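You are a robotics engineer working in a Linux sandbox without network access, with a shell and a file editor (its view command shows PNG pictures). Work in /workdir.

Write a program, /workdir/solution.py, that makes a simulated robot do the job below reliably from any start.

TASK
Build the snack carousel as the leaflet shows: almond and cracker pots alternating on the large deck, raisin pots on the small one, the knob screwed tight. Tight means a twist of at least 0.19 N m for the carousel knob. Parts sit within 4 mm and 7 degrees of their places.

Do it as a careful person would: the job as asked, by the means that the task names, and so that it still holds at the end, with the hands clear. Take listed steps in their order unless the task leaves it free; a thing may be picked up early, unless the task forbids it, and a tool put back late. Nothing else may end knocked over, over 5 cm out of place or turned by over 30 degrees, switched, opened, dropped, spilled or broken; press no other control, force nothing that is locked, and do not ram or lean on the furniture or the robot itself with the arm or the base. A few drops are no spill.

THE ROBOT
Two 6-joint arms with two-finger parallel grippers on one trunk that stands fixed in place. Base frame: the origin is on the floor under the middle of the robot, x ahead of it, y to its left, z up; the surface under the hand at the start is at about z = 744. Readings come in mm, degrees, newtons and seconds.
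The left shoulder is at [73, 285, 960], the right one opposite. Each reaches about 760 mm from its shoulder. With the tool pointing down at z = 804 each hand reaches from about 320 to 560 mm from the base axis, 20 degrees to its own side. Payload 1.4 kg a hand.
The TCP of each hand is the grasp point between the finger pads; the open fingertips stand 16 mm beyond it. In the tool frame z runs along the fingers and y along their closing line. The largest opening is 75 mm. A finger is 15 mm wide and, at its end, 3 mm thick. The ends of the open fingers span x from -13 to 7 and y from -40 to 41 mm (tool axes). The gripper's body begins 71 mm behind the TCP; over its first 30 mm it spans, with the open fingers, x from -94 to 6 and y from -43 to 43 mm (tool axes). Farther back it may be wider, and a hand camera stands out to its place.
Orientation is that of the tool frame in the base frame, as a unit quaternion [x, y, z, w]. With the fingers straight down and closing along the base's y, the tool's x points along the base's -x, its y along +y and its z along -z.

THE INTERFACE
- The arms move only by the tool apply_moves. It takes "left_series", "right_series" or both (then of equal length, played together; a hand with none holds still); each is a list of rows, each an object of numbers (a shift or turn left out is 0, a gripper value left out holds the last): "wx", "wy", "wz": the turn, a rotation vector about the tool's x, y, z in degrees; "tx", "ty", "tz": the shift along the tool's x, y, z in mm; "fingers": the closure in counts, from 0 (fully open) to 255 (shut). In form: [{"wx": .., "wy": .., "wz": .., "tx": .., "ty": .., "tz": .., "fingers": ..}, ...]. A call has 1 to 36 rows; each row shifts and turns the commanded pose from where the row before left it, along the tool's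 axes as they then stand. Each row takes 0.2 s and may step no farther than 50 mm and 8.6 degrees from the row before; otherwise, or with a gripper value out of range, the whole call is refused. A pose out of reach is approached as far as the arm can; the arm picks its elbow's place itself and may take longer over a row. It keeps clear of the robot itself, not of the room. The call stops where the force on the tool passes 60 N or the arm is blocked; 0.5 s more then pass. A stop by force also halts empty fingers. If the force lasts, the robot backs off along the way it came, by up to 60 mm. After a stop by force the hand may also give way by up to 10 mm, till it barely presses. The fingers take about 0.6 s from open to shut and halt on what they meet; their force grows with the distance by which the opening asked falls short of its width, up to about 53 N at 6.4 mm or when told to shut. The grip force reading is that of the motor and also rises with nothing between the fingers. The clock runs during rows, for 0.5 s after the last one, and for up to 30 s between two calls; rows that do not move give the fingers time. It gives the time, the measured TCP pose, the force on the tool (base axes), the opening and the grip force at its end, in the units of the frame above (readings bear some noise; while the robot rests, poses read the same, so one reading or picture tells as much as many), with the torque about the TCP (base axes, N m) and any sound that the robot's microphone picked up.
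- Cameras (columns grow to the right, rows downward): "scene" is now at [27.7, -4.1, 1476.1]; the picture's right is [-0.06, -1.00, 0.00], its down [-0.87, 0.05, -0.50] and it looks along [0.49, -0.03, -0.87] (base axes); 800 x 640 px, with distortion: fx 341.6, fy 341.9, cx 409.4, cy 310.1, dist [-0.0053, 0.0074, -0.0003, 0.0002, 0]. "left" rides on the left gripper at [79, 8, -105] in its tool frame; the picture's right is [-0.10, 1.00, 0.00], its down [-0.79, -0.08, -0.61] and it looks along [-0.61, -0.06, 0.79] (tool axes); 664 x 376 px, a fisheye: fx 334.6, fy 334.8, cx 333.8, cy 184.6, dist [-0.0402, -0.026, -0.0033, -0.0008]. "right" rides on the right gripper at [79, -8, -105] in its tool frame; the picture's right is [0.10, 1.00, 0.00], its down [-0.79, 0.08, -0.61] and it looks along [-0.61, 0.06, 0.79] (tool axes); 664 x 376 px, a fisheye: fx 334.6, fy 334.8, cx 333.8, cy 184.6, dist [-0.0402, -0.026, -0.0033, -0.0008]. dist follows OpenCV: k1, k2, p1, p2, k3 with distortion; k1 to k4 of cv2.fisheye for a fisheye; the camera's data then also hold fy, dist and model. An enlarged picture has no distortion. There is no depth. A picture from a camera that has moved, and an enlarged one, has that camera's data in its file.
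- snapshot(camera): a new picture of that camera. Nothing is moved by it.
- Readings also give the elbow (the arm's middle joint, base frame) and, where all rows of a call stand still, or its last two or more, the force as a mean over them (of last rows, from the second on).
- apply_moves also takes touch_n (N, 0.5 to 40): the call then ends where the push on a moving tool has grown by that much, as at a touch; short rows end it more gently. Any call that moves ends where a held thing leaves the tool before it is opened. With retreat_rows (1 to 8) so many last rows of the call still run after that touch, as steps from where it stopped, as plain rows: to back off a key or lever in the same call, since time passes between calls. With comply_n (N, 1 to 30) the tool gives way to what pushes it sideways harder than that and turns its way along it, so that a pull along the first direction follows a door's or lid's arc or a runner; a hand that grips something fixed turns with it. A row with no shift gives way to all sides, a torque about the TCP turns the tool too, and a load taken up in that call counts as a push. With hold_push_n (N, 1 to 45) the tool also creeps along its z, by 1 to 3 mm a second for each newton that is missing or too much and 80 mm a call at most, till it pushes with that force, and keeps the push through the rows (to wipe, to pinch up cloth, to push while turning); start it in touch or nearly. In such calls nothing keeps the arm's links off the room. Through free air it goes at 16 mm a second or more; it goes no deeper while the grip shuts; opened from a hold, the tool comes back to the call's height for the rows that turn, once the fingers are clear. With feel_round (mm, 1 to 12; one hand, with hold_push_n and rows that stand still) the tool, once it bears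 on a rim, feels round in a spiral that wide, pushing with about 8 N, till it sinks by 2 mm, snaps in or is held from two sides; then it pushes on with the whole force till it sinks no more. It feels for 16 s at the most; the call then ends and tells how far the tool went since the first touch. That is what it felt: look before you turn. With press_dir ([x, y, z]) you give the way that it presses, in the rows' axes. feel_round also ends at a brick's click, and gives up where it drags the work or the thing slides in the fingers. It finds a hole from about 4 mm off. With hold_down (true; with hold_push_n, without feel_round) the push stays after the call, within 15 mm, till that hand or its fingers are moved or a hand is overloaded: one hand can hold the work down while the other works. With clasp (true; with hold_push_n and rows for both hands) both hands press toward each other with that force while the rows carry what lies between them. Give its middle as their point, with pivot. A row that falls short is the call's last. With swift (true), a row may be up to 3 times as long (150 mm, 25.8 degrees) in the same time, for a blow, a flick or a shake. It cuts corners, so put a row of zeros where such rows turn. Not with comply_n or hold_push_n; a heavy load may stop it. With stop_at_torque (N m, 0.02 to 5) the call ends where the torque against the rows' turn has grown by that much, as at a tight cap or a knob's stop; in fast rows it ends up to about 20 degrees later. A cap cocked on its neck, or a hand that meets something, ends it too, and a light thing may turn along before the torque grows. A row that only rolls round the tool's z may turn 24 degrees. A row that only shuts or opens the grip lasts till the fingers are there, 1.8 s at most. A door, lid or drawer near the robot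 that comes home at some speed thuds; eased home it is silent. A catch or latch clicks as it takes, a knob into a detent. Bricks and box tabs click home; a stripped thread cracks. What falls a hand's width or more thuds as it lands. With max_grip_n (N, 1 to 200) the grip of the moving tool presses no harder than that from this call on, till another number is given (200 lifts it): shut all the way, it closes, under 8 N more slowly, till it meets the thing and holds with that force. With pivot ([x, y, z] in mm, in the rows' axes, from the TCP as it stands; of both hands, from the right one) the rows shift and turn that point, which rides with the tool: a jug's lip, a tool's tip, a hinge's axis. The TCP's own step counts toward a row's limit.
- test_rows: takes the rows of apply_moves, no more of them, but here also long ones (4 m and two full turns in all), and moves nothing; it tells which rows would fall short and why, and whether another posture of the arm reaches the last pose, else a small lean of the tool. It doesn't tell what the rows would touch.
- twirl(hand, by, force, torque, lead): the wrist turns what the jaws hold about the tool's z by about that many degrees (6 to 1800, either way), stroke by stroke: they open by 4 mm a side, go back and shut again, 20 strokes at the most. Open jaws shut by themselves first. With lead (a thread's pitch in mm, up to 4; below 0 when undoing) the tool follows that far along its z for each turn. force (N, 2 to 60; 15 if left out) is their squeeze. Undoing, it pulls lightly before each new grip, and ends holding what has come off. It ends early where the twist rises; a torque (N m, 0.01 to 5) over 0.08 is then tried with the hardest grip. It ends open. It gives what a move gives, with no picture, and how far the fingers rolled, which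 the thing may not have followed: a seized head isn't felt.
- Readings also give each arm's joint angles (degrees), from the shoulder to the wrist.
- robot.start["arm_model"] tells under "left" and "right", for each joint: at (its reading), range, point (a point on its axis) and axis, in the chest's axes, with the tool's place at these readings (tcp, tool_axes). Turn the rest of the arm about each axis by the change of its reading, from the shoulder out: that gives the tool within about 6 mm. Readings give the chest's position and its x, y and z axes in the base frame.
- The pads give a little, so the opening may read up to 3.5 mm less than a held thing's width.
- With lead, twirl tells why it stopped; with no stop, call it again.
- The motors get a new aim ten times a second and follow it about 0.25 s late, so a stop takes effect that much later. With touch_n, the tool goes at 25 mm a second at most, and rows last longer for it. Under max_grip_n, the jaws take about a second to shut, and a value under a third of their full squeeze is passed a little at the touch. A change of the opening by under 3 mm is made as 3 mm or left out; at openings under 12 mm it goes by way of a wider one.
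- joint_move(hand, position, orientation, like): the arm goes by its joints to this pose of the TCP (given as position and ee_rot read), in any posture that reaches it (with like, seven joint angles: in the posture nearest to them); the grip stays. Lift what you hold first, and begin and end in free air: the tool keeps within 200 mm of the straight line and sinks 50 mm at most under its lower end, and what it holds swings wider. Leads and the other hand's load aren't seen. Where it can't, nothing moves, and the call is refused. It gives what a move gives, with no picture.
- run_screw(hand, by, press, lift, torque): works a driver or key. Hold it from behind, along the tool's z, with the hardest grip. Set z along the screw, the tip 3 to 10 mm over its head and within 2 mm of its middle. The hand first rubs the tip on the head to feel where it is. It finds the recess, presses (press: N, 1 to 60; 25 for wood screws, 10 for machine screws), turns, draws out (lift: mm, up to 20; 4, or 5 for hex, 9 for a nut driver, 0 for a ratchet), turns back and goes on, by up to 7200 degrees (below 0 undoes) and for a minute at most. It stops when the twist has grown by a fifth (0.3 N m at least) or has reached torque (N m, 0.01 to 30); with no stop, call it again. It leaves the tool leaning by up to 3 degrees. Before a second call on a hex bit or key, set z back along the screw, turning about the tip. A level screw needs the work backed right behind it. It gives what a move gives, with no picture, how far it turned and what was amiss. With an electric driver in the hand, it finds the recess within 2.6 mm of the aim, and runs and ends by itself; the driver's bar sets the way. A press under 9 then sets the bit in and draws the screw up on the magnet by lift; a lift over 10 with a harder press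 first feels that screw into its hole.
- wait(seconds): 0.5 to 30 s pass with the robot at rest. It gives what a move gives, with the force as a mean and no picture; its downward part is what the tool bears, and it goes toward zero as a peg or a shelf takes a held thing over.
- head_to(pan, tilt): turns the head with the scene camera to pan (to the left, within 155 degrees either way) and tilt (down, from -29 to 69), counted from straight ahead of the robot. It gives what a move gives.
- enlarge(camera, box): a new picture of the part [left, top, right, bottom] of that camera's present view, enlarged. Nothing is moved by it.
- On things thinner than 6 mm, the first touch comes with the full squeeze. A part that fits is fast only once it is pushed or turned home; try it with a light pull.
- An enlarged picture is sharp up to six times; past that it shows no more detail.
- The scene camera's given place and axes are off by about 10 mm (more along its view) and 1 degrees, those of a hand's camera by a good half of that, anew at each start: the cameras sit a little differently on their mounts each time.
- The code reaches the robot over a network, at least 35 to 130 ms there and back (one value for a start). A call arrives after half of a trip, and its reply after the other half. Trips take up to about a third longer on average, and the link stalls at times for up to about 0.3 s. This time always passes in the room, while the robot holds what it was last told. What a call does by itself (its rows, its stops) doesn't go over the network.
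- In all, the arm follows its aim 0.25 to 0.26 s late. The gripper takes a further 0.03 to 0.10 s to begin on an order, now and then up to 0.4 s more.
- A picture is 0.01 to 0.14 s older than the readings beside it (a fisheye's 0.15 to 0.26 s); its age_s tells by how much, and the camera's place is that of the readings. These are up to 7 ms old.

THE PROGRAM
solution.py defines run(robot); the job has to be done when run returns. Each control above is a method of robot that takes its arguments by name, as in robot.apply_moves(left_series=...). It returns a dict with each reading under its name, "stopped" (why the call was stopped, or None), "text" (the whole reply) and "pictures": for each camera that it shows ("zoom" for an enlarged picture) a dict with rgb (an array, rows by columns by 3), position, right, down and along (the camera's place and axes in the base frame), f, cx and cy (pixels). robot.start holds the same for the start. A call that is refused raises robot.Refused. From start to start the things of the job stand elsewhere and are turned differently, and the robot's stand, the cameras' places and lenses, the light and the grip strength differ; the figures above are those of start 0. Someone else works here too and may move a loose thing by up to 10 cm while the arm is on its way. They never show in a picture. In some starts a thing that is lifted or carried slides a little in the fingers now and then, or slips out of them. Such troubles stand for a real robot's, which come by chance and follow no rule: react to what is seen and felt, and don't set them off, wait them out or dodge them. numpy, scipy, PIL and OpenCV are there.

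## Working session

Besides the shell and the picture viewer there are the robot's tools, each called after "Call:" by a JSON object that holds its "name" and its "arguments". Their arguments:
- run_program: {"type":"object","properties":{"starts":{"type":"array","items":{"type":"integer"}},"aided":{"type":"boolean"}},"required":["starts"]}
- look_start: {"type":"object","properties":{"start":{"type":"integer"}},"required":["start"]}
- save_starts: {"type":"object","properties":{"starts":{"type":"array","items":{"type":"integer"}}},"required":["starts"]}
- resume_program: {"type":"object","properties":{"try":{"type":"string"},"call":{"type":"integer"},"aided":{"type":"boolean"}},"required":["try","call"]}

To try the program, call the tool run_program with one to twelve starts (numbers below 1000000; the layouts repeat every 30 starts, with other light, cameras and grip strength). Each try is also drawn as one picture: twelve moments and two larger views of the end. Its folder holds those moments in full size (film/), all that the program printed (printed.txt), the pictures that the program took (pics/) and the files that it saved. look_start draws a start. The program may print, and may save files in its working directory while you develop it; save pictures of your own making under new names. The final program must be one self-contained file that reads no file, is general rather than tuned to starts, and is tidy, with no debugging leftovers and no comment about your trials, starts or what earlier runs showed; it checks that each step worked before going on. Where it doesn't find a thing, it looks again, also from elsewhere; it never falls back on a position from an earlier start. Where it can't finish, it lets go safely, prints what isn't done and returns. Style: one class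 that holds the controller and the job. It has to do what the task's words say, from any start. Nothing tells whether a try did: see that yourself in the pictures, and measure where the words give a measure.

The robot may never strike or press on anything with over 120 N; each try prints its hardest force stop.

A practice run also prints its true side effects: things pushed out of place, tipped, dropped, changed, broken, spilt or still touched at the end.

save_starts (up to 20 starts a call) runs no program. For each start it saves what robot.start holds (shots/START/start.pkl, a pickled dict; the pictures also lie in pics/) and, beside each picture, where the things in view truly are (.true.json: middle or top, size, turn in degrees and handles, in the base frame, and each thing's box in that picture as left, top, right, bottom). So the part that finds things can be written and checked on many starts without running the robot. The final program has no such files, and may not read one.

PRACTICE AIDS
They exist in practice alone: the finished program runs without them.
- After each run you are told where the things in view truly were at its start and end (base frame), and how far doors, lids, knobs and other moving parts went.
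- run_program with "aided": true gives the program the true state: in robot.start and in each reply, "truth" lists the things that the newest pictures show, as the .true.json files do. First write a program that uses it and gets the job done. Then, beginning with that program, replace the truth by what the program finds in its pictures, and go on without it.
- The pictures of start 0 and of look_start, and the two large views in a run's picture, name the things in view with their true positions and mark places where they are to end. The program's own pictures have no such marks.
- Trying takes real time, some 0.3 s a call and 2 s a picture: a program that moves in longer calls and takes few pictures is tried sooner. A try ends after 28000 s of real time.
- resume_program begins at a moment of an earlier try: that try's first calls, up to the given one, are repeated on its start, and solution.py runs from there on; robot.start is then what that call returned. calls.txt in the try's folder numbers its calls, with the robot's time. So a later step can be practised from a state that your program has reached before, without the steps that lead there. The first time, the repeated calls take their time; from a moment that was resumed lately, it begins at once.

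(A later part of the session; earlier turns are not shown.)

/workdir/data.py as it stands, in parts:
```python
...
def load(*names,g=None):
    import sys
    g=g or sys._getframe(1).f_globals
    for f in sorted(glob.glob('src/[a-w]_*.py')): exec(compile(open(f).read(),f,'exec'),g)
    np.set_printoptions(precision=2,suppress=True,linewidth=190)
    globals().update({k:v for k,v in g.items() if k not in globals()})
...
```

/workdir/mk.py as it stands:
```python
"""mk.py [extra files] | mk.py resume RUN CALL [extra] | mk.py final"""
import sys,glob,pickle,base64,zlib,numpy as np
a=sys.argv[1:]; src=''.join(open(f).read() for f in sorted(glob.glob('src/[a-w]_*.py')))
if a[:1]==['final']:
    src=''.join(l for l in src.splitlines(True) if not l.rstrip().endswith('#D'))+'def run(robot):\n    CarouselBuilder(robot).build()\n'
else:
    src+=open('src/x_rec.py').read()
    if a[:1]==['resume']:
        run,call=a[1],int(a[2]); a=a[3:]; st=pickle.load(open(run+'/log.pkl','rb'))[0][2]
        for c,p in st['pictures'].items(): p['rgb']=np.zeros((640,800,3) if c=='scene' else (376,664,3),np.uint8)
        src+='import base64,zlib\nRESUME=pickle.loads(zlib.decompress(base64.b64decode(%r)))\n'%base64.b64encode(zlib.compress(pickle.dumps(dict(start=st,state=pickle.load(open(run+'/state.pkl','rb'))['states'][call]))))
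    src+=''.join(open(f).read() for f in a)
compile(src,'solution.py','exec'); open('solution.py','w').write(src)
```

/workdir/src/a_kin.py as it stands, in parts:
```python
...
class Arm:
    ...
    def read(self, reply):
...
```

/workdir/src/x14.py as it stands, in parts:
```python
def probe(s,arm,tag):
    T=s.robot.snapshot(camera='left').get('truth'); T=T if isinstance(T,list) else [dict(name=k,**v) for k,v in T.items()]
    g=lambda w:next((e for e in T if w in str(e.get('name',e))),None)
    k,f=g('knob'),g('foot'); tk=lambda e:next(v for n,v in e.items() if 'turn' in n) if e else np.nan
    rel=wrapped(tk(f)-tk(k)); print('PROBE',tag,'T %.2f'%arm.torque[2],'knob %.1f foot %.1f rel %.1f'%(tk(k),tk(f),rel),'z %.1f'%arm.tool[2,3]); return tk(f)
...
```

```bash
cd /workdir && sed -n 520,740p src/w_job.py
```

```text
        scene, deck = self.scene, self.scene.stack[-1]
        ring = min(scene.free_rings(deck), key=lambda ring: abs(self.ring_angles(deck)[ring]))
        entry = deck.drums[2, 3] - deck.drums[2, 2]
        arm = self.fetch(scene.ring_seat(deck, ring), entry)
        scene.estimate.loosen_together(scene.riders(deck), 0, 2)
        tool, _ = self.hover(arm, deck, scene.ring_seat(deck, ring), entry)
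        if self.insert(arm, shifted(tool, entry * UP), 0.6 * entry, 2 * PECKS[:5]) is None:
            raise Trouble("the pot did not go into its ring")
        angles, others = self.ring_angles(deck), [other for other in scene.free_rings(deck) if other != ring]
        if others:
            self.turn_deck(arm, deck, -min(angles[others], key=abs) * 0.8)
        elif deck.kind == "small deck":
            self.turn_deck(arm, deck, wrapped(self.ring_angles(scene.stack[2])[1] - angles[0], 120))
        pot = scene.ring_seat(deck, ring)
        scene.pots.append(pot)
        scene.estimate.enter(pot, [1, 1, 1, 2, 2, 0])
        scene.estimate.loosen_together(scene.carousel, 0.5, 0)
        scene.estimate.loosen_together(scene.riders(deck), 0, 4)
        self.let_go(arm, UP)
        self.confirm(arm, pot, lambda: scene.ring_seat(deck, ring))
        if not others:
            self.park()
            self.look_again()

    def turned(self, tool, degrees):
        """The tool's pose turned clockwise about the post."""
        return turn_about(self.scene.foot.top, spin(-UP, degrees)) @ tool

    def twist(self, arm, tool, degrees, pace, **options):
        self.steer(arm, paced(self.turned(tool, np.linspace(0, degrees, 2 + int(abs(degrees) / 2))), 10, pace), **options)

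    def start_knob(self):
        """Sets the knob on the stud and gives it a first turn."""
        scene, foot = self.scene, self.scene.foot
        arm = self.fetch(scene.next_seat("knob"), LEAD_IN)
        rim = shifted(self.hover(arm, foot, scene.next_seat("knob"), LEAD_IN)[0], LEAD_IN * UP)
        beside_the_hole = self.peck(arm, rim, 5.5 * rim[:3, 1])
        if self.insert(arm, rim, 0.5 * LEAD_IN - beside_the_hole[2], 1.5 * PECKS) is None:
            raise Trouble("the knob did not go onto the stud")
        knob, start = arm.carried, arm.tool
        grip, degrees = longest_stroke(arm, self.room(), knob, inverse(arm.held.pose)[None])
        back = degrees / 2 + turn_of((self.turned(knob.pose @ grip, degrees / 2) @ inverse(start))[:3, :3])[2]
        print('   first', back, degrees)  #D
        if degrees > 0:
            with attempting("the knob's first turn"):
                self.twist(arm, shifted(start, -3 * UP), -back, 6, touching=True)
                self.twist(arm, shifted(knob.pose @ grip, -6 * UP), degrees, 6, touching=True)
        print('   sank', arm.carried.top - knob.top, arm.torque, arm.force)  #D
        knob.pose = frame(pos=[*foot.top[:2], arm.carried.pose[2, 3]])
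        scene.stack.append(knob)
        scene.estimate.enter(knob, [0.5, 0.5, 1.5, 2, 2, 0])
        scene.estimate.loosen_together(scene.carousel, 3, 0)
        self.let_go(arm, UP)

    def find_knob(self, arm):
        """Measures anew where the knob is on the post; turning it may shift the whole carousel."""
        scene, knob, view = self.scene, self.scene.stack[-1], self.hand_view(arm)
        for shift in 0.7, 8:
            scene.estimate.loosen(knob, [0, 0, shift / 2, 0.2, 0.2, 0])
            scene.estimate.loosen_together(scene.carousel, shift, 0)
            before = knob.top  #D
            if scene.estimate.observe(view, scene.stack[-3:], scene.parts, search=True):
                print('   knob', view.n, '%.2f' % support([Edges.of(view, knob, 3, scene.parts)]), knob.top - before, 'gap %.1f' % scene.knob_gap)  #D
                return
        scene.drop(knob)
        raise Trouble("the knob is not on the post")

    def wrench(self, arm, tool, presses):
        """Turns the gripped knob on, by two degrees under each of these presses, unless it runs free, slips in the
        fingers or is amply tight. Gives how far, and the twist that the knob has held against."""
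        self.steer(arm, [tool] * 3, touching=True, press=HOLD_DOWN[0])
        twists, height = [], arm.tool[2, 3]
        for degrees, press in zip(itertools.count(2, 2), presses):
            self.steer(arm, [self.turned(tool, degrees)], touching=True, press=press)
            twists.append(arm.torque[2])
            twist = np.convolve(twists, np.ones(3) / 3).max() - TWIST_DOUBT
            ample = TIGHT * (1.6 if press == HOLD_DOWN[0] else 1.3)
            if press > 8: print('        press', press, '%.2f' % twists[-1], difference(arm.tool, self.turned(tool, degrees)), arm.force, arm.width)  #D
            if twist > ample or twist < SEATED and degrees > 6 or arm.tool[2, 3] < height - 5:
                break
        print('      wrench', press, np.array(twists) * 100, difference(arm.tool, self.turned(tool, degrees)))  #D
        return degrees, twist

    def run_down(self, arm, tool, degrees):
        """Turns the gripped knob by so many degrees, or until it resists. Gives how far, and the twist."""
        self.steer(arm, [tool] * 3, touching=True, press=HOLD_DOWN[0])
        try:
            self.twist(arm, tool, degrees, 4 if self.scene.knob_gap < 5 else 7, touching=True, press=HOLD_DOWN[0], stop_at_torque=0.2)
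        except Trouble:
            done = -turn_of((arm.tool @ inverse(tool))[:3, :3])[2]
            more, twist = self.wrench(arm, self.turned(tool, done), HOLD_DOWN[:1] * int(np.clip((degrees + 3 - done) / 2, 1, 8)))
            return done + more, twist
        return degrees, min(arm.torque[2] - TWIST_DOUBT, TIGHT)

    def stroke(self, arm, tool, degrees, seated):
        """Grips the knob, runs it down or, if it is seated, wrenches it, and lets go. Gives how far, and the twist."""
        knob = self.scene.stack[-1]
        self.set_fingers(arm, 0, 5, max_grip_n=200)
        if not arm.spans(knob):
            raise Trouble("the fingers missed the knob")
        degrees, twist = self.wrench(arm, tool, HOLD_DOWN[:int(degrees / 2)]) if seated else self.run_down(arm, tool, degrees)
        print('   stroke gap %.1f turned %.0f' % (self.scene.knob_gap, degrees), difference(arm.tool, self.turned(tool, degrees)), (arm.torque * 100), arm.force, arm.width)  #D
        self.steer(arm, [self.turned(tool, degrees)] * int(1 - arm.load / 0.3), touching=True)
        self.set_fingers(arm, opening_for(knob, 9))
        knob.pose = shifted(knob.pose, -degrees / 360 * PITCH * UP)
        return degrees, twist

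    def tighten_knob(self):
        scene, knob = self.scene, self.scene.stack[-1]
        room = Room([part for part in scene.parts if part is not knob], scene.furniture)
        grips = np.array([grip_on(knob, lean, *HOLDS["knob"][0][:2]) for lean in range(-70, 31, 5)])
        knob.pose = frame(pos=knob.pose[:3, 3])
        arm, (grip, degrees) = max(((arm, longest_stroke(arm, room, knob, grips)) for arm in self.arms), key=lambda way: way[1][1])
        if degrees <= 0:
            raise Trouble("no hand can turn the knob where it is")
        print('   strokes', arm.side, degrees, angle_between(grip[:3, 2], -UP))  #D

        def tool(turned):
            return frame(spin(UP, -turned), knob.pose[:3, 3]) @ grip

        self.park(but=arm)
        self.come_to(arm, tool(degrees), way_out(tool(degrees)), 25, opening_for(knob, 9))
        self.find_knob(arm)
        self.glide(arm, tool(degrees), 6)
        turned, twists = degrees, [0]
        for count in range(int(3000 / degrees)):
            seated = twists[-1] > SEATED
            begin = max(degrees / 2 - len(HOLD_DOWN), 0) if seated else 0
            if count % 3 == 0:
                self.find_knob(arm)
            self.twist(arm, tool(turned), begin - turned, 7.3)
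            if count % 3 != 2 or seated:
                self.find_knob(arm)
            self.settle(arm, tool(begin), 1.0, 1)
            more, twist = self.stroke(arm, tool(begin), degrees, seated)
            turned, twists = begin + more, [*twists[-2:], twist]
            if twist > TIGHT * (1 if seated else 1.25) or min(twists) > SEATED:
                break
        self.find_knob(arm)
        self.glide(arm, self.staging(arm, arm.tool, way_out(arm.tool), 25))
        if twist < SEATED or scene.knob_gap > 6:
            raise Trouble("the knob does not come down to its seat")
        self.knob_twist = max(twists)

    # ---- the whole job

    def next_step(self):
        """Adds the next part to the carousel. Tells whether the carousel is finished with that."""
        kind = self.scene.next_kind
        if kind == "pot":
            self.place_pot()
        elif kind == "knob":
            self.start_knob()
        elif kind:
            self.thread(kind)
        else:
            self.tighten_knob()
        return not kind

    def lift_clear(self, arm):
        """Lifts a hand clear. A held part that is caught, so that it does not come up, is left where it is."""
        start = arm.tool
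        self.glide(arm, shifted(start, 25 * UP), touching=True)
        print('   lifted %.1f' % (arm.tool - start)[2, 3], arm.held and arm.held.kind, arm.force)  #D
        if arm.held and (arm.tool - start)[2, 3] < 8:
            self.scene.last_seen[arm.held.kind] = start[:3, 3]
            self.let_go(arm, UP)
        else:
            self.glide(arm, self.staging(arm, arm.tool, UP, 0))

    def withdraw(self, keep_hold=False):
        """After a mishap: sets down what is held, unless it is to be kept, and gets the empty hands clear."""
        for arm in self.arms:
            if arm.held and not arm.spans(arm.held):
                self.scene.last_seen[arm.held.kind] = arm.tool[:3, 3]
                arm.held, arm.load = None, 0
            if norm(arm.joints - PARKED) > 12:
                if not arm.held:
                    self.set_fingers(arm, arm.width + 11)
                with attempting("lifting the hand"):
                    self.lift_clear(arm)
        self.park(but=self.holder)
        if self.holder and not keep_hold:
            self.put_away(self.holder)
            self.park()

    def report(self, finished):
        """Prints what is not done."""
        scene = self.scene
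        undone = [f"put on the {kind}" for kind in ORDER[len(scene.carousel) - 1 if scene else 0:]]
        if finished:
            self.park()
            undone = [f"check the {part.kind}, which is not seen at its place" for part in scene.lost([self.head_view()], scene.pots, 0.5)]
        if self.knob_twist <= TIGHT:
            undone.append("screw the knob tight")
        print("Not done: " + ", ".join(undone) if undone else f"The carousel is built; its knob has held {self.knob_twist:.2f} N m.")

    def build(self):
        for pan, tilt in (0, 57), (4, 52), (-4, 61):
            with attempting("finding the parts"):
                self.survey(pan, tilt)
                break
        finished, failures = False, 0
        while self.scene and not finished and failures < 8:
            print('STEP', self.scene.next_kind, failures, 'call', len(self.robot.log) - 1, 't', self.robot.t); self.robot.keep(self)  #D
            failures += 1
            with attempting(self.scene.next_kind or "tightening"):
                if failures > 1 or self.scene.missing():
                    self.withdraw(keep_hold=failures % 2 == 0)
                    if not self.holder:
                        self.look_again()
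                finished, failures = self.next_step(), 0
        for _ in range(0 if finished or not self.scene else 3):
            with attempting("letting go"):
                self.withdraw()
        with attempting("the last look"):
            self.report(finished)
```

```bash
cd /workdir && cat src/x_rec.py; cat src/x13.py; tail -40 runs/033_start199/printed.txt; sed -n 595,640p runs/033_start199/calls.txt
```

```text
import pickle, time, traceback
np.set_printoptions(precision=1,suppress=True,linewidth=170)
class Rec:
    def __init__(s,robot):
        s.r=robot; s.start=robot.start; s.Refused=robot.Refused; s.log=[('start',{},s.strip(robot.start))]; s.misses=[]; s.t=0; s.states={}; s.views={}
    def strip(s,r):
        o=dict(r); o['pictures']={c:{k:v for k,v in p.items() if k!='rgb'} for c,p in r.get('pictures',{}).items()}; return o
    def __getattr__(s,n):
        def f(**k):
            r=getattr(s.r,n)(**k); s.log.append((n,k,s.strip(r))); s.t=r.get('t',s.t)
            for l in r['text'].split('\n'):
                if l and not r.get('pictures') and not l.startswith(('t:','left_','right_','left joints','right joints','chest','head','scene','zoom','Picture','picture','truth','stops so far')): print('   !! call',len(s.log)-1,l[:90],r.get('left_position'),r.get('right_position'),s.t)
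            return r
        return f
    def held(s,x,views,part,arm,seen):
        h=part.at(inverse(arm.tool)@part.pose); t=''
        for view,ok in zip(views,seen):
            view.pose=view.carrier.camera(view)[0]; e=Edges.of(view,part,3,x.scene.parts); t+=' %d%s%.2f/%.1f'%(view.n,'-+'[ok],support([e]),e.share_in_view)
            s.views[view.n]=(view.pose,[(p.kind,p.pose.copy(),p.scale) for p in x.scene.parts+[part]],np.packbits(view.blocked))
        print('   hold'+t,h.middle-arm.held.middle,difference(h.pose,arm.held.pose)[3:])
    def keep(s,x):
        S=x.scene; things=[S.estimate,S.head,*x.arms,*S.parts]; P=lambda p:p and (p.kind,p.pose.copy(),p.scale)
        s.states[len(s.log)-1]=copy.deepcopy(dict(arms=[{**{k:v for k,v in vars(a).items() if k!='kinematics'},'held':P(a.held),'source':P(a.source)} for a in x.arms],head=S.head.pose,scale=S.scale,cov=S.estimate.covariance,
            owners=[things.index(o) for o in S.estimate.owners],furniture={k:v for k,v in vars(S.furniture).items() if k!='view'},**{k:[P(p) for p in getattr(S,k)] for k in('loose','stack','pots')}))
    def save(s): pickle.dump(s.log,open('log.pkl','wb')); pickle.dump(dict(states=s.states,misses=s.misses,views=s.views),open('state.pkl','wb'))
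def restore(x,d):
    S=x.scene=Scene.__new__(Scene); S.head=Head(d['head']); S.estimate=Estimate(d['scale']); S.furniture=Furniture.__new__(Furniture); vars(S.furniture).update(d['furniture']); S.last_seen={}
    for k in('loose','stack','pots'): setattr(S,k,[Part(*p) for p in d[k]])
    for a,v in zip(x.arms,d['arms']): vars(a).update(v); a.held=v['held'] and Part(*v['held']); a.source=v.get('source') and Part(*v['source']); a.heft=a.heft or 1
    S.foot=S.stack[0]; things=[S.estimate,S.head,*x.arms,*S.parts]; S.estimate.owners=[things[i] for i in d['owners']]; S.estimate.covariance=d['cov']
def spy(rec):
    obs=Scene.observe
    def observe(S,view,H=(),**k):
        a=view.carrier; H=list(H)
        if not isinstance(a,Arm) or not rec.states: return obs(S,view,H,**k)
        near=min(S.parts,key=lambda p:p.distance(a.tool[:3,3])); b=near.top-a.tool[:3,3]; ok=obs(S,view,H,**k)
        E=[(p,Edges.of(view,p,3,S.parts+H)) for p in S.parts]; low=min([(support([e]),p.kind) for p,e in E if e.share_in_view>.7 and e.trust.sum()>15],default=(1,''))
        print('   see',view.n,'-+'[ok],near.kind,'%.2f/%.2f'%(support([dict(E)[near]]),dict(E)[near].share_in_view),near.top-a.tool[:3,3]-b,'low %.2f %s'%low if low[0]<.6 else '')
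        rec.views[view.n]=(view.pose,[(p.kind,p.pose.copy(),p.scale) for p in S.parts+H],np.packbits(view.blocked)); return ok
    Scene.observe=observe
RESUME=None
def run(robot):
    robot=Rec(robot); spy(robot); t=time.time()
    if RESUME: robot.start=RESUME['start']
    x=CarouselBuilder(robot)
    if RESUME:
        restore(x,RESUME['state']); x.survey=lambda*a:0
    try: x.build()
    except Exception: print(traceback.format_exc())
    if x.scene: robot.keep(x)
    robot.save(); print(' '*2400); print('END t',robot.t,'real %.0f cpu %.0f'%(time.time()-t,time.process_time()))
TIGHT=0.6
_w=CarouselBuilder.wrench
def w(s,arm,tool,p):
    d,t=_w(s,arm,tool,p); return d,(1 if len(p)>8 else t)
CarouselBuilder.wrench=w
   knob 701 0.83 [-0.5 -0.4 -0.2] gap 6.8
   stroke gap 6.8 turned 142 [-0.9  0.8 -3.4  0.3  0.7  0.4] [  2. -14.   3.] [-1.6 -1.5  6.5] 39.2
   stroke gap 6.2 turned 142 [-0.3 -0.6 -4.2  0.2  0.6 -0.3] [ 13. -14.   6.] [-2.4 -4.6  5.1] 39.6
   knob 716 0.88 [ 0.7 -0.1  0.5] gap 6.2
   knob 719 0.86 [-1.  -0.8 -0.2] gap 6.0
   stroke gap 6.0 turned 142 [-1.4  1.1 -2.1 -0.2  0.3  0.2] [ 9. -3. 10.] [-2.7 -3.8  6.3] 39.2
   knob 728 0.83 [-1.2 -0.1  0. ] gap 5.4
   stroke gap 5.4 turned 142 [-1.   1.4  0.1 -0.1  0.1  0.7] [-5. -1.  3.] [-1.6 -1.3  7. ] 39.2
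   stroke gap 4.8 turned 142 [-0.9  1.3  0.2 -0.2  0.1  0.2] [-2. -3.  4.] [-2.  -2.4  6.7] 39.6
   knob 744 0.87 [1.3 0.8 0.2] gap 4.4
   knob 747 0.88 [-0.9 -0.5 -0.2] gap 4.3
   stroke gap 4.3 turned 142 [ 1.5 -1.   1.3 -0.2  0.   0.5] [-10.  -3.   8.] [-3.2 -3.9  7.5] 39.2
   knob 756 0.86 [ 0.3 -0.1 -0.2] gap 3.5
   stroke gap 3.5 turned 142 [-0.6  1.4 -0.1 -0.3 -0.   0.8] [ 1. -3. 17.] [-1.1 -2.2  6.1] 39.2
   knob 766 0.84 [ 0.2  0.7 -0.2] gap 2.7
        press 9 0.19 [ 0.7  1.5  0.8 -0.2 -0.3  1.7] [0.6 0.3 9.1] 39.2
        press 10 0.25 [ 0.2  2.1  0.8 -0.1 -0.4  1.4] [-0.1 -0.8  9.9] 39.2
        press 11 0.19 [ 0.6  1.9  0.7 -0.2 -0.3  1.7] [ 0.9  0.6 10.7] 39.2
        press 12 0.28 [ 0.9  1.2  0.6 -0.3 -0.3  1.6] [ 0.7  0.6 13. ] 39.2
        press 13 0.29 [ 0.1  2.6  0.7 -0.2 -0.5  1.8] [ 1.3  1.2 12.6] 39.2
        press 14 0.19 [ 0.9  2.1  0.7 -0.2 -0.5  2. ] [-0.3  0.1 11.6] 39.2
        press 15 0.23 [ 1.1  2.2  0.9 -0.3 -0.5  1.9] [ 0.5  0.1 14.8] 39.2
        press 16 0.28 [ 0.7  2.4  1.1 -0.3 -0.5  1.9] [ 0.8 -0.1 15.8] 39.2
        press 17 0.29 [ 0.7  2.3  1.4 -0.3 -0.5  1.9] [ 1.4 -1.  15.3] 39.2
        press 18 0.32 [-0.2  2.4  0.9 -0.4 -0.5  2.1] [ 1.5  0.5 17.5] 39.2
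        press 19 0.23 [-0.4  1.9 -0.4 -0.6 -0.4  2. ] [ 1.1 -0.2 18.8] 39.2
        press 20 0.23 [-0.1  2.2 -0.4 -0.8 -0.1  2.1] [ 0.2  0.1 19.4] 39.2
        press 21 0.27 [-0.2  1.5 -0.9 -0.8  0.   2.1] [ 0.2 -0.2 19. ] 39.2
        press 22 0.33 [-0.9  1.8 -1.1 -0.8 -0.2  2.2] [ 1.1  0.6 22.1] 39.2
        press 23 0.28 [-0.8  1.2 -4.6 -1.2  0.6  2.2] [ 0.  -1.2 20. ] 39.2
        press 24 0.24 [-1.1  1.  -4.3 -1.   0.4  2.2] [ 1.2  0.3 21.9] 39.2
        press 25 0.28 [-1.8  1.5 -4.6 -1.3  0.8  2.2] [-1.3 -1.3 21.8] 39.2
      wrench 25 [12. 13. 15. 21. 19. 25. 19. 28. 29. 19. 23. 28. 29. 32. 23. 23. 27. 33. 28. 24. 28.] [-1.8  1.5 -4.6 -1.3  0.8  2.2]
   stroke gap 2.7 turned 42 [-1.8  1.5 -4.6 -1.3  0.8  2.2] [ 10. -40.  28.] [-1.3 -1.3 21.8] 39.2
   knob 793 0.86 [-0.2  3.8  0.7] gap 3.2
   turned by 14 0.38257042323970475 0.7404060428651051
   turned by 16 0.3620115229410285 0.7091406553213019
The carousel is built; its knob has held 1.00 N m.
                                                                                                                                                                                                                                                                                                                                                                                                                                                                                                                                                                                                                                                                                                                                                                                                                                                                                                                                                                                                                                                                                                                                                                                                                                                                                                                                                                                                                                                                                         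                                                                                                                                                                                                                                                                                                                                                                                                                                                                                                                                                                                                                                                                                                                                                                                                                                                                                                                                                                                                       
END t 1575.7 real 3427 cpu 230
595 1192.0 s apply_moves
596 1193.4 s apply_moves
597 1194.2 s apply_moves
598 1196.0 s apply_moves
599 1199.0 s apply_moves
600 1204.0 s apply_moves
601 1205.4 s apply_moves
602 1206.8 s apply_moves
603 1208.4 s apply_moves
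604 1210.6 s apply_moves
605 1211.7 s wait
606 1211.8 s snapshot
607 1213.8 s apply_moves
608 1214.9 s wait
609 1215.0 s snapshot
610 1220.1 s apply_moves
611 1221.2 s wait
612 1221.2 s snapshot
613 1222.2 s apply_moves
614 1224.0 s apply_moves
615 1225.2 s apply_moves
616 1230.4 s apply_moves
617 1231.5 s apply_moves
618 1233.1 s apply_moves
619 1238.1 s apply_moves
620 1239.2 s wait
621 1239.3 s snapshot
622 1240.2 s apply_moves
623 1242.2 s apply_moves
624 1243.4 s apply_moves
625 1250.2 s apply_moves
626 1251.5 s apply_moves
627 1252.9 s apply_moves
628 1257.9 s apply_moves
629 1258.7 s apply_moves
630 1260.7 s apply_moves
631 1261.9 s apply_moves
632 1267.5 s apply_moves
633 1268.8 s apply_moves
634 1270.3 s apply_moves
635 1271.3 s wait
636 1271.4 s snapshot
637 1276.5 s apply_moves
638 1277.6 s wait
639 1277.7 s snapshot
640 1278.6 s apply_moves
```

```bash
cd /workdir && export OMP_NUM_THREADS=1 OPENBLAS_NUM_THREADS=1 && python3 - <<'E'
s=open('src/x14.py').read()
s=s.replace("T=T if isinstance(T,list) else [dict(name=k,**v) for k,v in T.items()]","T=T if isinstance(T,list) else T.get('things') or [dict(name=k,**v) for k,v in T.items() if isinstance(v,dict)]")
s=s.replace("next(v for n,v in e.items() if 'turn' in n) if e else np.nan","e.get('yaw',np.nan) if e else np.nan")
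open('src/x14.py','w').write(s)
E
grep -n "STEP" runs/033_start199/printed.txt | tail -4; ls shots | head -3; python3 - <<'E'
import json,glob
f=sorted(glob.glob('/workdir/shots/*/pics/*scene.true.json'))[0]
print(open(f).read()[:900])
E
python3 mk.py resume runs/033_start199 603 src/x14.py && echo built
```

```text
218:STEP collar 0 call 515 t 1051.5
223:STEP collar 1 call 521 t 1065.3
243:STEP knob 0 call 572 t 1148.7
255:STEP None 0 call 603 t 1208.4
0
1
10
{"time_s": 0.0, "things": [{"name": "thrust bearing", "centre": [370.0, -185.0, 758.0], "size": [46.0, 44.0, 11.0], "yaw": -45.0, "tilt": 0, "foot_top_z": [753.0, 764.0], "box": [466, 322, 486, 341]}, {"name": "large deck", "centre": [369.0, 238.0, 771.0], "size": [192.0, 192.0, 36.0], "yaw": 172.0, "tilt": 0, "foot_top_z": [753.0, 789.0], "box": [251, 306, 336, 384]}, {"name": "almond pot", "centre": [549.0, -137.0, 781.0], "size": [46.0, 46.0, 57.0], "yaw": -126.0, "tilt": 0, "foot_top_z": [753.0, 810.0], "box": [438, 251, 458, 279]}, {"name": "cracker pot", "centre": [531.0, -228.0, 781.0], "size": [46.0, 46.0, 57.0], "yaw": 44.0, "tilt": 0, "foot_top_z": [753.0, 810.0], "box": [474, 256, 496, 283]}, {"name": "almond pot", "centre": [390.0, -403.0, 781.0], "size": [46.0, 46.0, 57.0], "yaw": 57.0, "tilt": 0, "foot_top_z": [753.0, 810.0], "box": [555, 300, 584, 328]}, {"name": "cracker 
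built
```

Call:
{"name": "resume_program", "arguments": {"try": "runs/033_start199", "call": 603, "aided": true}}

```text
start 199: the program crashed; ended at 1889 s after 667 calls; force stops 0; side effects: none; picture: runs/034_start199/film.png
truly, at the start (base frame, mm): thrust bearing middle [387.0, -204.0, 751.0], turned -80.0 degrees; large deck middle [352.0, 250.0, 765.0], turned -93.0 degrees; almond pot middle [497.0, -280.0, 777.0], turned -10.0 degrees; cracker pot middle [579.0, -255.0, 777.0], turned 20.0 degrees; almond pot middle [581.0, -425.0, 777.0], turned 130.0 degrees; cracker pot middle [591.0, -323.0, 777.0], turned 36.0 degrees; almond pot middle [336.0, -390.0, 760.0], turned -85.0 degrees; cracker pot middle [463.0, -191.0, 777.0], turned -150.0 degrees; long spacer middle [401.0, -287.0, 766.0], turned -80.0 degrees; small deck middle [421.0, 462.0, 763.0], turned -30.0 degrees; raisin pot middle [622.0, -514.0, 769.0], turned -107.0 degrees; raisin pot middle [491.0, -356.0, 769.0], turned -70.0 degrees; raisin pot middle [455.0, -491.0, 769.0], turned -171.0 degrees; short spacer middle [515.0, -151.0, 754.0], turned 135.0 degrees; brass collar middle [475.0, -427.0, 750.0], turned 31.0 degrees; carousel knob middle [554.0, -491.0, 766.0], turned 56.0 degrees
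truly, at the end (base frame, mm): thrust bearing middle [445.0, -20.0, 765.0], turned 17.0 degrees; large deck middle [447.0, -20.0, 792.0], turned -76.0 degrees; almond pot middle [375.0, -37.0, 812.0], turned -122.0 degrees; cracker pot middle [519.0, -3.0, 812.0], turned 17.0 degrees; almond pot middle [498.0, -75.0, 812.0], turned -65.0 degrees; cracker pot middle [396.0, 35.0, 812.0], turned -100.0 degrees; almond pot middle [469.0, 51.0, 812.0], turned 78.0 degrees; cracker pot middle [425.0, -91.0, 812.0], turned -67.0 degrees; long spacer middle [446.0, -19.0, 834.0], turned -104.0 degrees; small deck middle [446.0, -19.0, 873.0], turned -143.0 degrees; raisin pot middle [499.0, -11.0, 888.0], turned 118.0 degrees; raisin pot middle [426.0, -67.0, 888.0], turned 54.0 degrees; raisin pot middle [413.0, 23.0, 888.0], turned 132.0 degrees; short spacer middle [446.0, -19.0, 901.0], turned 12.0 degrees; brass collar middle [446.0, -19.0, 916.0], turned -33.0 degrees; carousel knob middle [446.0, -20.0, 944.0], turned -24.0 degrees
BE slow T 0.19 knob 22.0 foot nan rel nan z 955.5
PROBE slow T 0.19 knob 19.0 foot nan rel nan z 955.5
PROBE slow T 0.15 knob 15.0 foot nan rel nan z 955.3
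PROBE slow T 0.19 knob 13.0 foot nan rel nan z 955.5
PROBE slow T 0.24 knob 10.0 foot nan rel nan z 955.8
PROBE slow T 0.17 knob 6.0 foot nan rel nan z 955.5
PROBE slow T 0.14 knob 4.0 foot nan rel nan z 955.5
PROBE slow T 0.24 knob 1.0 foot nan rel nan z 955.8
PROBE slow T 0.16 knob -3.0 foot nan rel nan z 955.4
PROBE slow T 0.21 knob -6.0 foot nan rel nan z 955.4
PROBE slow T 0.23 knob -9.0 foot nan rel nan z 955.6
PROBE slow T 0.26 knob -12.0 foot nan rel nan z 955.1
PROBE slow T 0.20 knob -15.0 foot nan rel nan z 955.1
PROBE slow T 0.13 knob -17.0 foot nan rel nan z 955.5
PROBE slow T 0.23 knob -21.0 foot nan rel nan z 955.3
PROBE slow T 0.24 knob -24.0 foot nan rel nan z 955.0
   stroke gap 2.5 turned 141 [-1.   0.9 -1.3 -0.   0.2  0.8] [  2. -10.  24.] [-2.1 -5.2  6.8] 39.2
   knob 666 0.80 [0.  0.6 1.1] gap 3.0
Trouble (tightening): the knob does not come down to its seat
STEP None 1 call 667 t 1889.4
Traceback (most recent call last):
  File "solution.py", line 2557, in run
    try: x.build()
         ~~~~~~~^^
  File "solution.py", line 2495, in build
    print('STEP', self.scene.next_kind, failures, 'call', len(self.robot.log) - 1, 't', self.robot.t); self.robot.keep(self)  #D
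                                                                                                       ~~~~~~~~~~~~~~~^^^^^^
  File "solution.py", line 2533, in keep
    owners=[things.index(o) for o in S.estimate.owners],furniture={k:v for k,v in vars(S.furniture).items() if k!='view'},**{k:[P(p) for p in getattr(S,k)] for k in('loose','stack','pots')}))
            ~~~~~~~~~~~~^^^
ValueError: <<run_path>.Arm object at 0x7f7c40ff0ec0> is not in list

Traceback (most recent call last):
  File "solution.py", line 2559, in run
    if x.scene: robot.keep(x)
                ~~~~~~~~~~^^^
  File "solution.py", line 2533, in keep
    owners=[things.index(o) for o in S.estimate.owners],furniture={k:v for k,v in vars(S.furniture).items() if k!='view'},**{k:[P(p) for p in getattr(S,k)] for k in('loose','stack','pots')}))
            ~~~~~~~~~~~~^^^
ValueError: <<run_path>.Arm object at 0x7f7c40ff0ec0> is not in list
```

```bash
cd /workdir && grep -v "^ *$" runs/034_start199/printed.txt | cut -c1-150 | awk 'NR<=60 || NR%6==0' | head -120; python3 - <<'E'
import json,glob
for f in sorted(glob.glob('/workdir/shots/*/pics/*.true.json'))[:6]:
    T=json.load(open(f)); print(f,[k for k in T],[ (t['name'],t.get('yaw')) for t in T['things'] if 'foot' in t['name'] or 'post' in t['name']])
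E
ls runs/034_start199 runs/034_start199/pics | head -30
```

```text
STEP None 0 call 0 t 0
vantage [11.7]
PROBE start T -0.02 knob 50.0 foot nan rel nan z 1173.1
   strokes right 142.5 45.00000000000001
   knob 6 0.88 [ 0.4  1.2 -0.9] gap 12.3
   knob 9 0.89 [0.7 0.2 0.1] gap 12.4
   knob 12 0.82 [-6.6  2.   1.7] gap 14.1
   stroke gap 14.1 turned 142 [ 2.7 -1.9 -2.4 -0.3 -0.1  0.2] [-18.   2.   3.] [ 0.  -1.   6.8] 39.2
   knob 21 0.82 [-1.3 -2.  -0.7] gap 12.8
   stroke gap 12.8 turned 142 [ 2.5 -1.3 -0.7 -0.4 -0.6  0.1] [-1. -7.  3.] [-3.4 -4.   6.8] 39.2
   stroke gap 12.2 turned 142 [ 2.9 -2.7 -0.9 -0.3 -0.3  0.1] [-18.   6.   4.] [-0.5 -2.9  7.8] 39.6
   knob 36 0.84 [ 1.2 -1.3 -0.6] gap 11.0
   knob 39 0.84 [-3.1 -1.2  0.2] gap 11.2
   stroke gap 11.2 turned 142 [ 0.3  0.7  0.1 -0.2 -0.5  1.1] [-28.  27.   8.] [-2.3 -3.1  7. ] 39.2
   knob 48 0.86 [-0.3 -1.6 -0.3] gap 10.3
   stroke gap 10.3 turned 142 [ 2.1 -1.  -0.3  0.3 -0.3  0.3] [-28.  12.  -4.] [0.3 0.4 7.2] 39.2
   stroke gap 9.7 turned 142 [ 0.8 -0.8  0.8 -0.2 -0.2  0.5] [-3. -1.  4.] [-2.2 -2.9  7.5] 39.6
   knob 63 0.86 [ 1.4 -0.1  0.1] gap 9.2
   knob 66 0.85 [-2.  -0.5  0.2] gap 9.4
   stroke gap 9.4 turned 142 [ 0.5  1.6  2.1 -0.2 -0.5  0.7] [-17.  18.   9.] [-1.1 -1.8  8.8] 39.2
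   knob 75 0.87 [-0.1 -0.5  0. ] gap 8.8
   stroke gap 8.8 turned 142 [ 2.1 -0.9 -0.6 -0.1 -0.2  0.4] [ 4. -6.  4.] [-2.9 -5.1  6.7] 39.2
   stroke gap 8.2 turned 142 [ 1.4  0.7  0.8 -0.3 -0.4  0.7] [-31.  11.   1.] [ 0.4 -0.4  6.8] 39.6
   knob 89 0.85 [1.1 0.4 0. ] gap 7.6
   knob 92 0.86 [-1.  -1.3 -0.2] gap 7.5
   stroke gap 7.5 turned 142 [ 1.3 -0.4  0.7 -0.  -0.1  0.5] [-8.  9.  2.] [-2.8 -3.6  7.3] 39.2
   knob 101 0.85 [ 0.  -0.7  0. ] gap 6.9
   stroke gap 6.9 turned 142 [-0.4  1.7  1.2 -0.  -0.2  0.2] [2. 1. 6.] [-2.3 -2.6  6.7] 39.2
   stroke gap 6.3 turned 142 [-0.3  1.5  0.  -0.2 -0.1  0.3] [ 0. 11.  1.] [-0.9 -1.7  7. ] 39.6
   knob 116 0.84 [1.  0.9 0.3] gap 6.1
   knob 119 0.86 [-1.2 -1.1 -0.1] gap 5.9
   stroke gap 5.9 turned 142 [ 0.4  0.7  0.9 -0.3 -0.2  1. ] [-13.  17.   7.] [-1.4 -3.3  7.4] 39.6
   knob 128 0.86 [ 0.6 -0.8 -0.2] gap 5.1
   stroke gap 5.1 turned 142 [ 0.6 -0.3 -0.2  0.2  0.2  0.2] [-9.  0.  7.] [-2.9 -4.1  6.9] 39.2
   stroke gap 4.5 turned 142 [ 0.4  0.9 -0.  -0.3 -0.2  0.6] [-22.  12.   6.] [ 0.1 -1.5  7.9] 39.2
   knob 144 0.86 [0.9 1.2 0.2] gap 4.2
   knob 147 0.83 [-1.  -0.5  0.3] gap 4.4
   stroke gap 4.4 turned 142 [ 1.2 -0.2  0.2 -0.4  0.1  0.3] [  8. -26.   7.] [-4.9 -4.6  6.7] 39.6
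   knob 157 0.86 [ 0.4 -0.6  0. ] gap 3.8
PROBE grip T -0.02 knob -61.0 foot nan rel nan z 960.5
PROBE slow T 0.05 knob -64.0 foot nan rel nan z 959.7
PROBE slow T 0.07 knob -67.0 foot nan rel nan z 960.1
PROBE slow T 0.03 knob -70.0 foot nan rel nan z 960.0
PROBE slow T 0.04 knob -73.0 foot nan rel nan z 959.7
PROBE slow T 0.07 knob -76.0 foot nan rel nan z 959.9
PROBE slow T 0.04 knob -79.0 foot nan rel nan z 959.9
PROBE slow T 0.06 knob -82.0 foot nan rel nan z 959.8
PROBE slow T 0.04 knob -85.0 foot nan rel nan z 959.9
PROBE slow T 0.07 knob -87.0 foot nan rel nan z 959.9
PROBE slow T 0.02 knob -91.0 foot nan rel nan z 960.0
PROBE slow T 0.07 knob -94.0 foot nan rel nan z 960.0
PROBE slow T 0.06 knob -97.0 foot nan rel nan z 960.0
PROBE slow T 0.01 knob -100.0 foot nan rel nan z 960.1
PROBE slow T 0.05 knob -102.0 foot nan rel nan z 960.2
PROBE slow T 0.05 knob -106.0 foot nan rel nan z 960.1
PROBE slow T 0.07 knob -108.0 foot nan rel nan z 960.1
PROBE slow T 0.02 knob -112.0 foot nan rel nan z 960.2
PROBE slow T 0.04 knob -115.0 foot nan rel nan z 960.2
PROBE slow T 0.05 knob -117.0 foot nan rel nan z 960.3
PROBE slow T 0.07 knob -121.0 foot nan rel nan z 960.6
PROBE slow T 0.03 knob -139.0 foot nan rel nan z 960.7
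PROBE slow T 0.04 knob -157.0 foot nan rel nan z 960.8
PROBE slow T 0.02 knob -175.0 foot nan rel nan z 960.9
PROBE slow T 0.25 knob 167.0 foot nan rel nan z 960.5
PROBE slow T 0.24 knob 156.0 foot nan rel nan z 954.7
PROBE slow T 0.17 knob 139.0 foot nan rel nan z 954.4
PROBE slow T 0.18 knob 122.0 foot nan rel nan z 954.5
PROBE slow T 0.21 knob 105.0 foot nan rel nan z 954.9
PROBE slow T 0.13 knob 88.0 foot nan rel nan z 955.4
PROBE slow T 0.27 knob 70.0 foot nan rel nan z 955.5
PROBE slow T 0.16 knob 51.0 foot nan rel nan z 955.8
PROBE slow T 0.19 knob 33.0 foot nan rel nan z 955.6
   knob 359 0.85 [0.8 2.9 0.7] gap 3.4
PROBE slow T 0.19 knob 13.0 foot nan rel nan z 956.1
PROBE slow T 0.18 knob -4.0 foot nan rel nan z 956.5
PROBE slow T 0.20 knob -21.0 foot nan rel nan z 956.4
PROBE slow T 0.14 knob -38.0 foot nan rel nan z 956.8
PROBE slow T 0.16 knob -56.0 foot nan rel nan z 957.1
PROBE slow T 0.19 knob -74.0 foot nan rel nan z 957.2
PROBE slow T 0.21 knob -92.0 foot nan rel nan z 957.1
PROBE slow T 0.21 knob -110.0 foot nan rel nan z 957.4
PROBE slow T 0.21 knob -116.0 foot nan rel nan z 956.6
PROBE slow T 0.23 knob -133.0 foot nan rel nan z 957.1
PROBE slow T 0.16 knob -150.0 foot nan rel nan z 956.7
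PROBE slow T 0.08 knob -167.0 foot nan rel nan z 957.3
PROBE slow T 0.19 knob 176.0 foot nan rel nan z 957.5
PROBE slow T 0.22 knob 158.0 foot nan rel nan z 957.5
PROBE slow T 0.21 knob 140.0 foot nan rel nan z 958.1
PROBE slow T 0.14 knob 122.0 foot nan rel nan z 958.1
PROBE slow T 0.20 knob 111.0 foot nan rel nan z 954.4
PROBE slow T 0.18 knob 95.0 foot nan rel nan z 954.4
PROBE slow T 0.19 knob 78.0 foot nan rel nan z 954.6
PROBE slow T 0.21 knob 61.0 foot nan rel nan z 954.6
PROBE slow T 0.18 knob 43.0 foot nan rel nan z 955.3
PROBE slow T 0.24 knob 25.0 foot nan rel nan z 955.4
PROBE slow T 0.17 knob 6.0 foot nan rel nan z 955.5
PROBE slow T 0.26 knob -12.0 foot nan rel nan z 955.1
   knob 666 0.80 [0.  0.6 1.1] gap 3.0
         ~~~~~~~^^
            ~~~~~~~~~~~~^^^
            ~~~~~~~~~~~~^^^
/workdir/shots/0/pics/000_left.true.json ['time_s', 'things'] []
/workdir/shots/0/pics/000_right.true.json ['time_s', 'things'] []
/workdir/shots/0/pics/000_scene.true.json ['time_s', 'things'] []
/workdir/shots/1/pics/000_left.true.json ['time_s', 'things'] []
/workdir/shots/1/pics/000_right.true.json ['time_s', 'things'] []
/workdir/shots/1/pics/000_scene.true.json ['time_s', 'things'] []
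runs/034_start199:
calls.txt
film
film.png
pics
printed.txt
solution.py

runs/034_start199/pics:
1001_left.json
1001_left.png
1003_left.json
1003_left.png
1005_left.json
1005_left.png
1007_left.json
1007_left.png
1009_left.json
1009_left.png
1011_left.json
1011_left.png
1013_left.json
1013_left.png
1015_left.json
1015_left.png
1019_right.json
1019_right.png
1022_right.json
1022_right.png
1025_left.json
```

```bash
cd /workdir && export OMP_NUM_THREADS=1 OPENBLAS_NUM_THREADS=1 && python3 mk.py final && wc -l solution.py && grep -n "print(\|#D\|open(\|pickle\|robot.log\|robot.misses" solution.py; python3 -m pyflakes solution.py 2>&1 | head; cp -r src src_bak34; cp solution.py final_34.py; sed -n 1,40p solution.py
```

```text
2484 solution.py
1789:        print(f"Trouble ({step}): {trouble}")
2460:        print("Not done: " + ", ".join(undone) if undone else f"The carousel is built; its knob has held {self.knob_twist:.2f} N m.")
python3.13: No module named pyflakes
import contextlib
import copy
import itertools
from functools import cached_property, lru_cache

import cv2
import numpy as np
from scipy import ndimage, optimize
from scipy.spatial.distance import cdist
from scipy.spatial.transform import Rotation

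UP = np.array([0.0, 0.0, 1.0])
TABLE = 740.0  # The world frame is laid so that the table top has this height; arms and cameras are fitted to it.


class Trouble(Exception):
    """A step did not work."""


# ---------------------------------------------------------------- geometry


def unit(v):
    v = np.asarray(v, float)
    return v / np.maximum(np.linalg.norm(v, axis=-1, keepdims=True), 1e-12)


def norm(v):
    return np.linalg.norm(v, axis=-1)


def frame(rot=np.eye(3), pos=np.zeros(3)):
    """4x4 poses from rotation matrices and positions."""
    pose = np.zeros(np.broadcast_shapes(np.shape(rot)[:-2], np.shape(pos)[:-1]) + (4, 4))
    pose[..., :3, :3], pose[..., :3, 3], pose[..., 3, 3] = rot, pos, 1
    return pose


def inverse(pose):
    return frame(pose[:3, :3].T, -pose[:3, :3].T @ pose[:3, 3])
```

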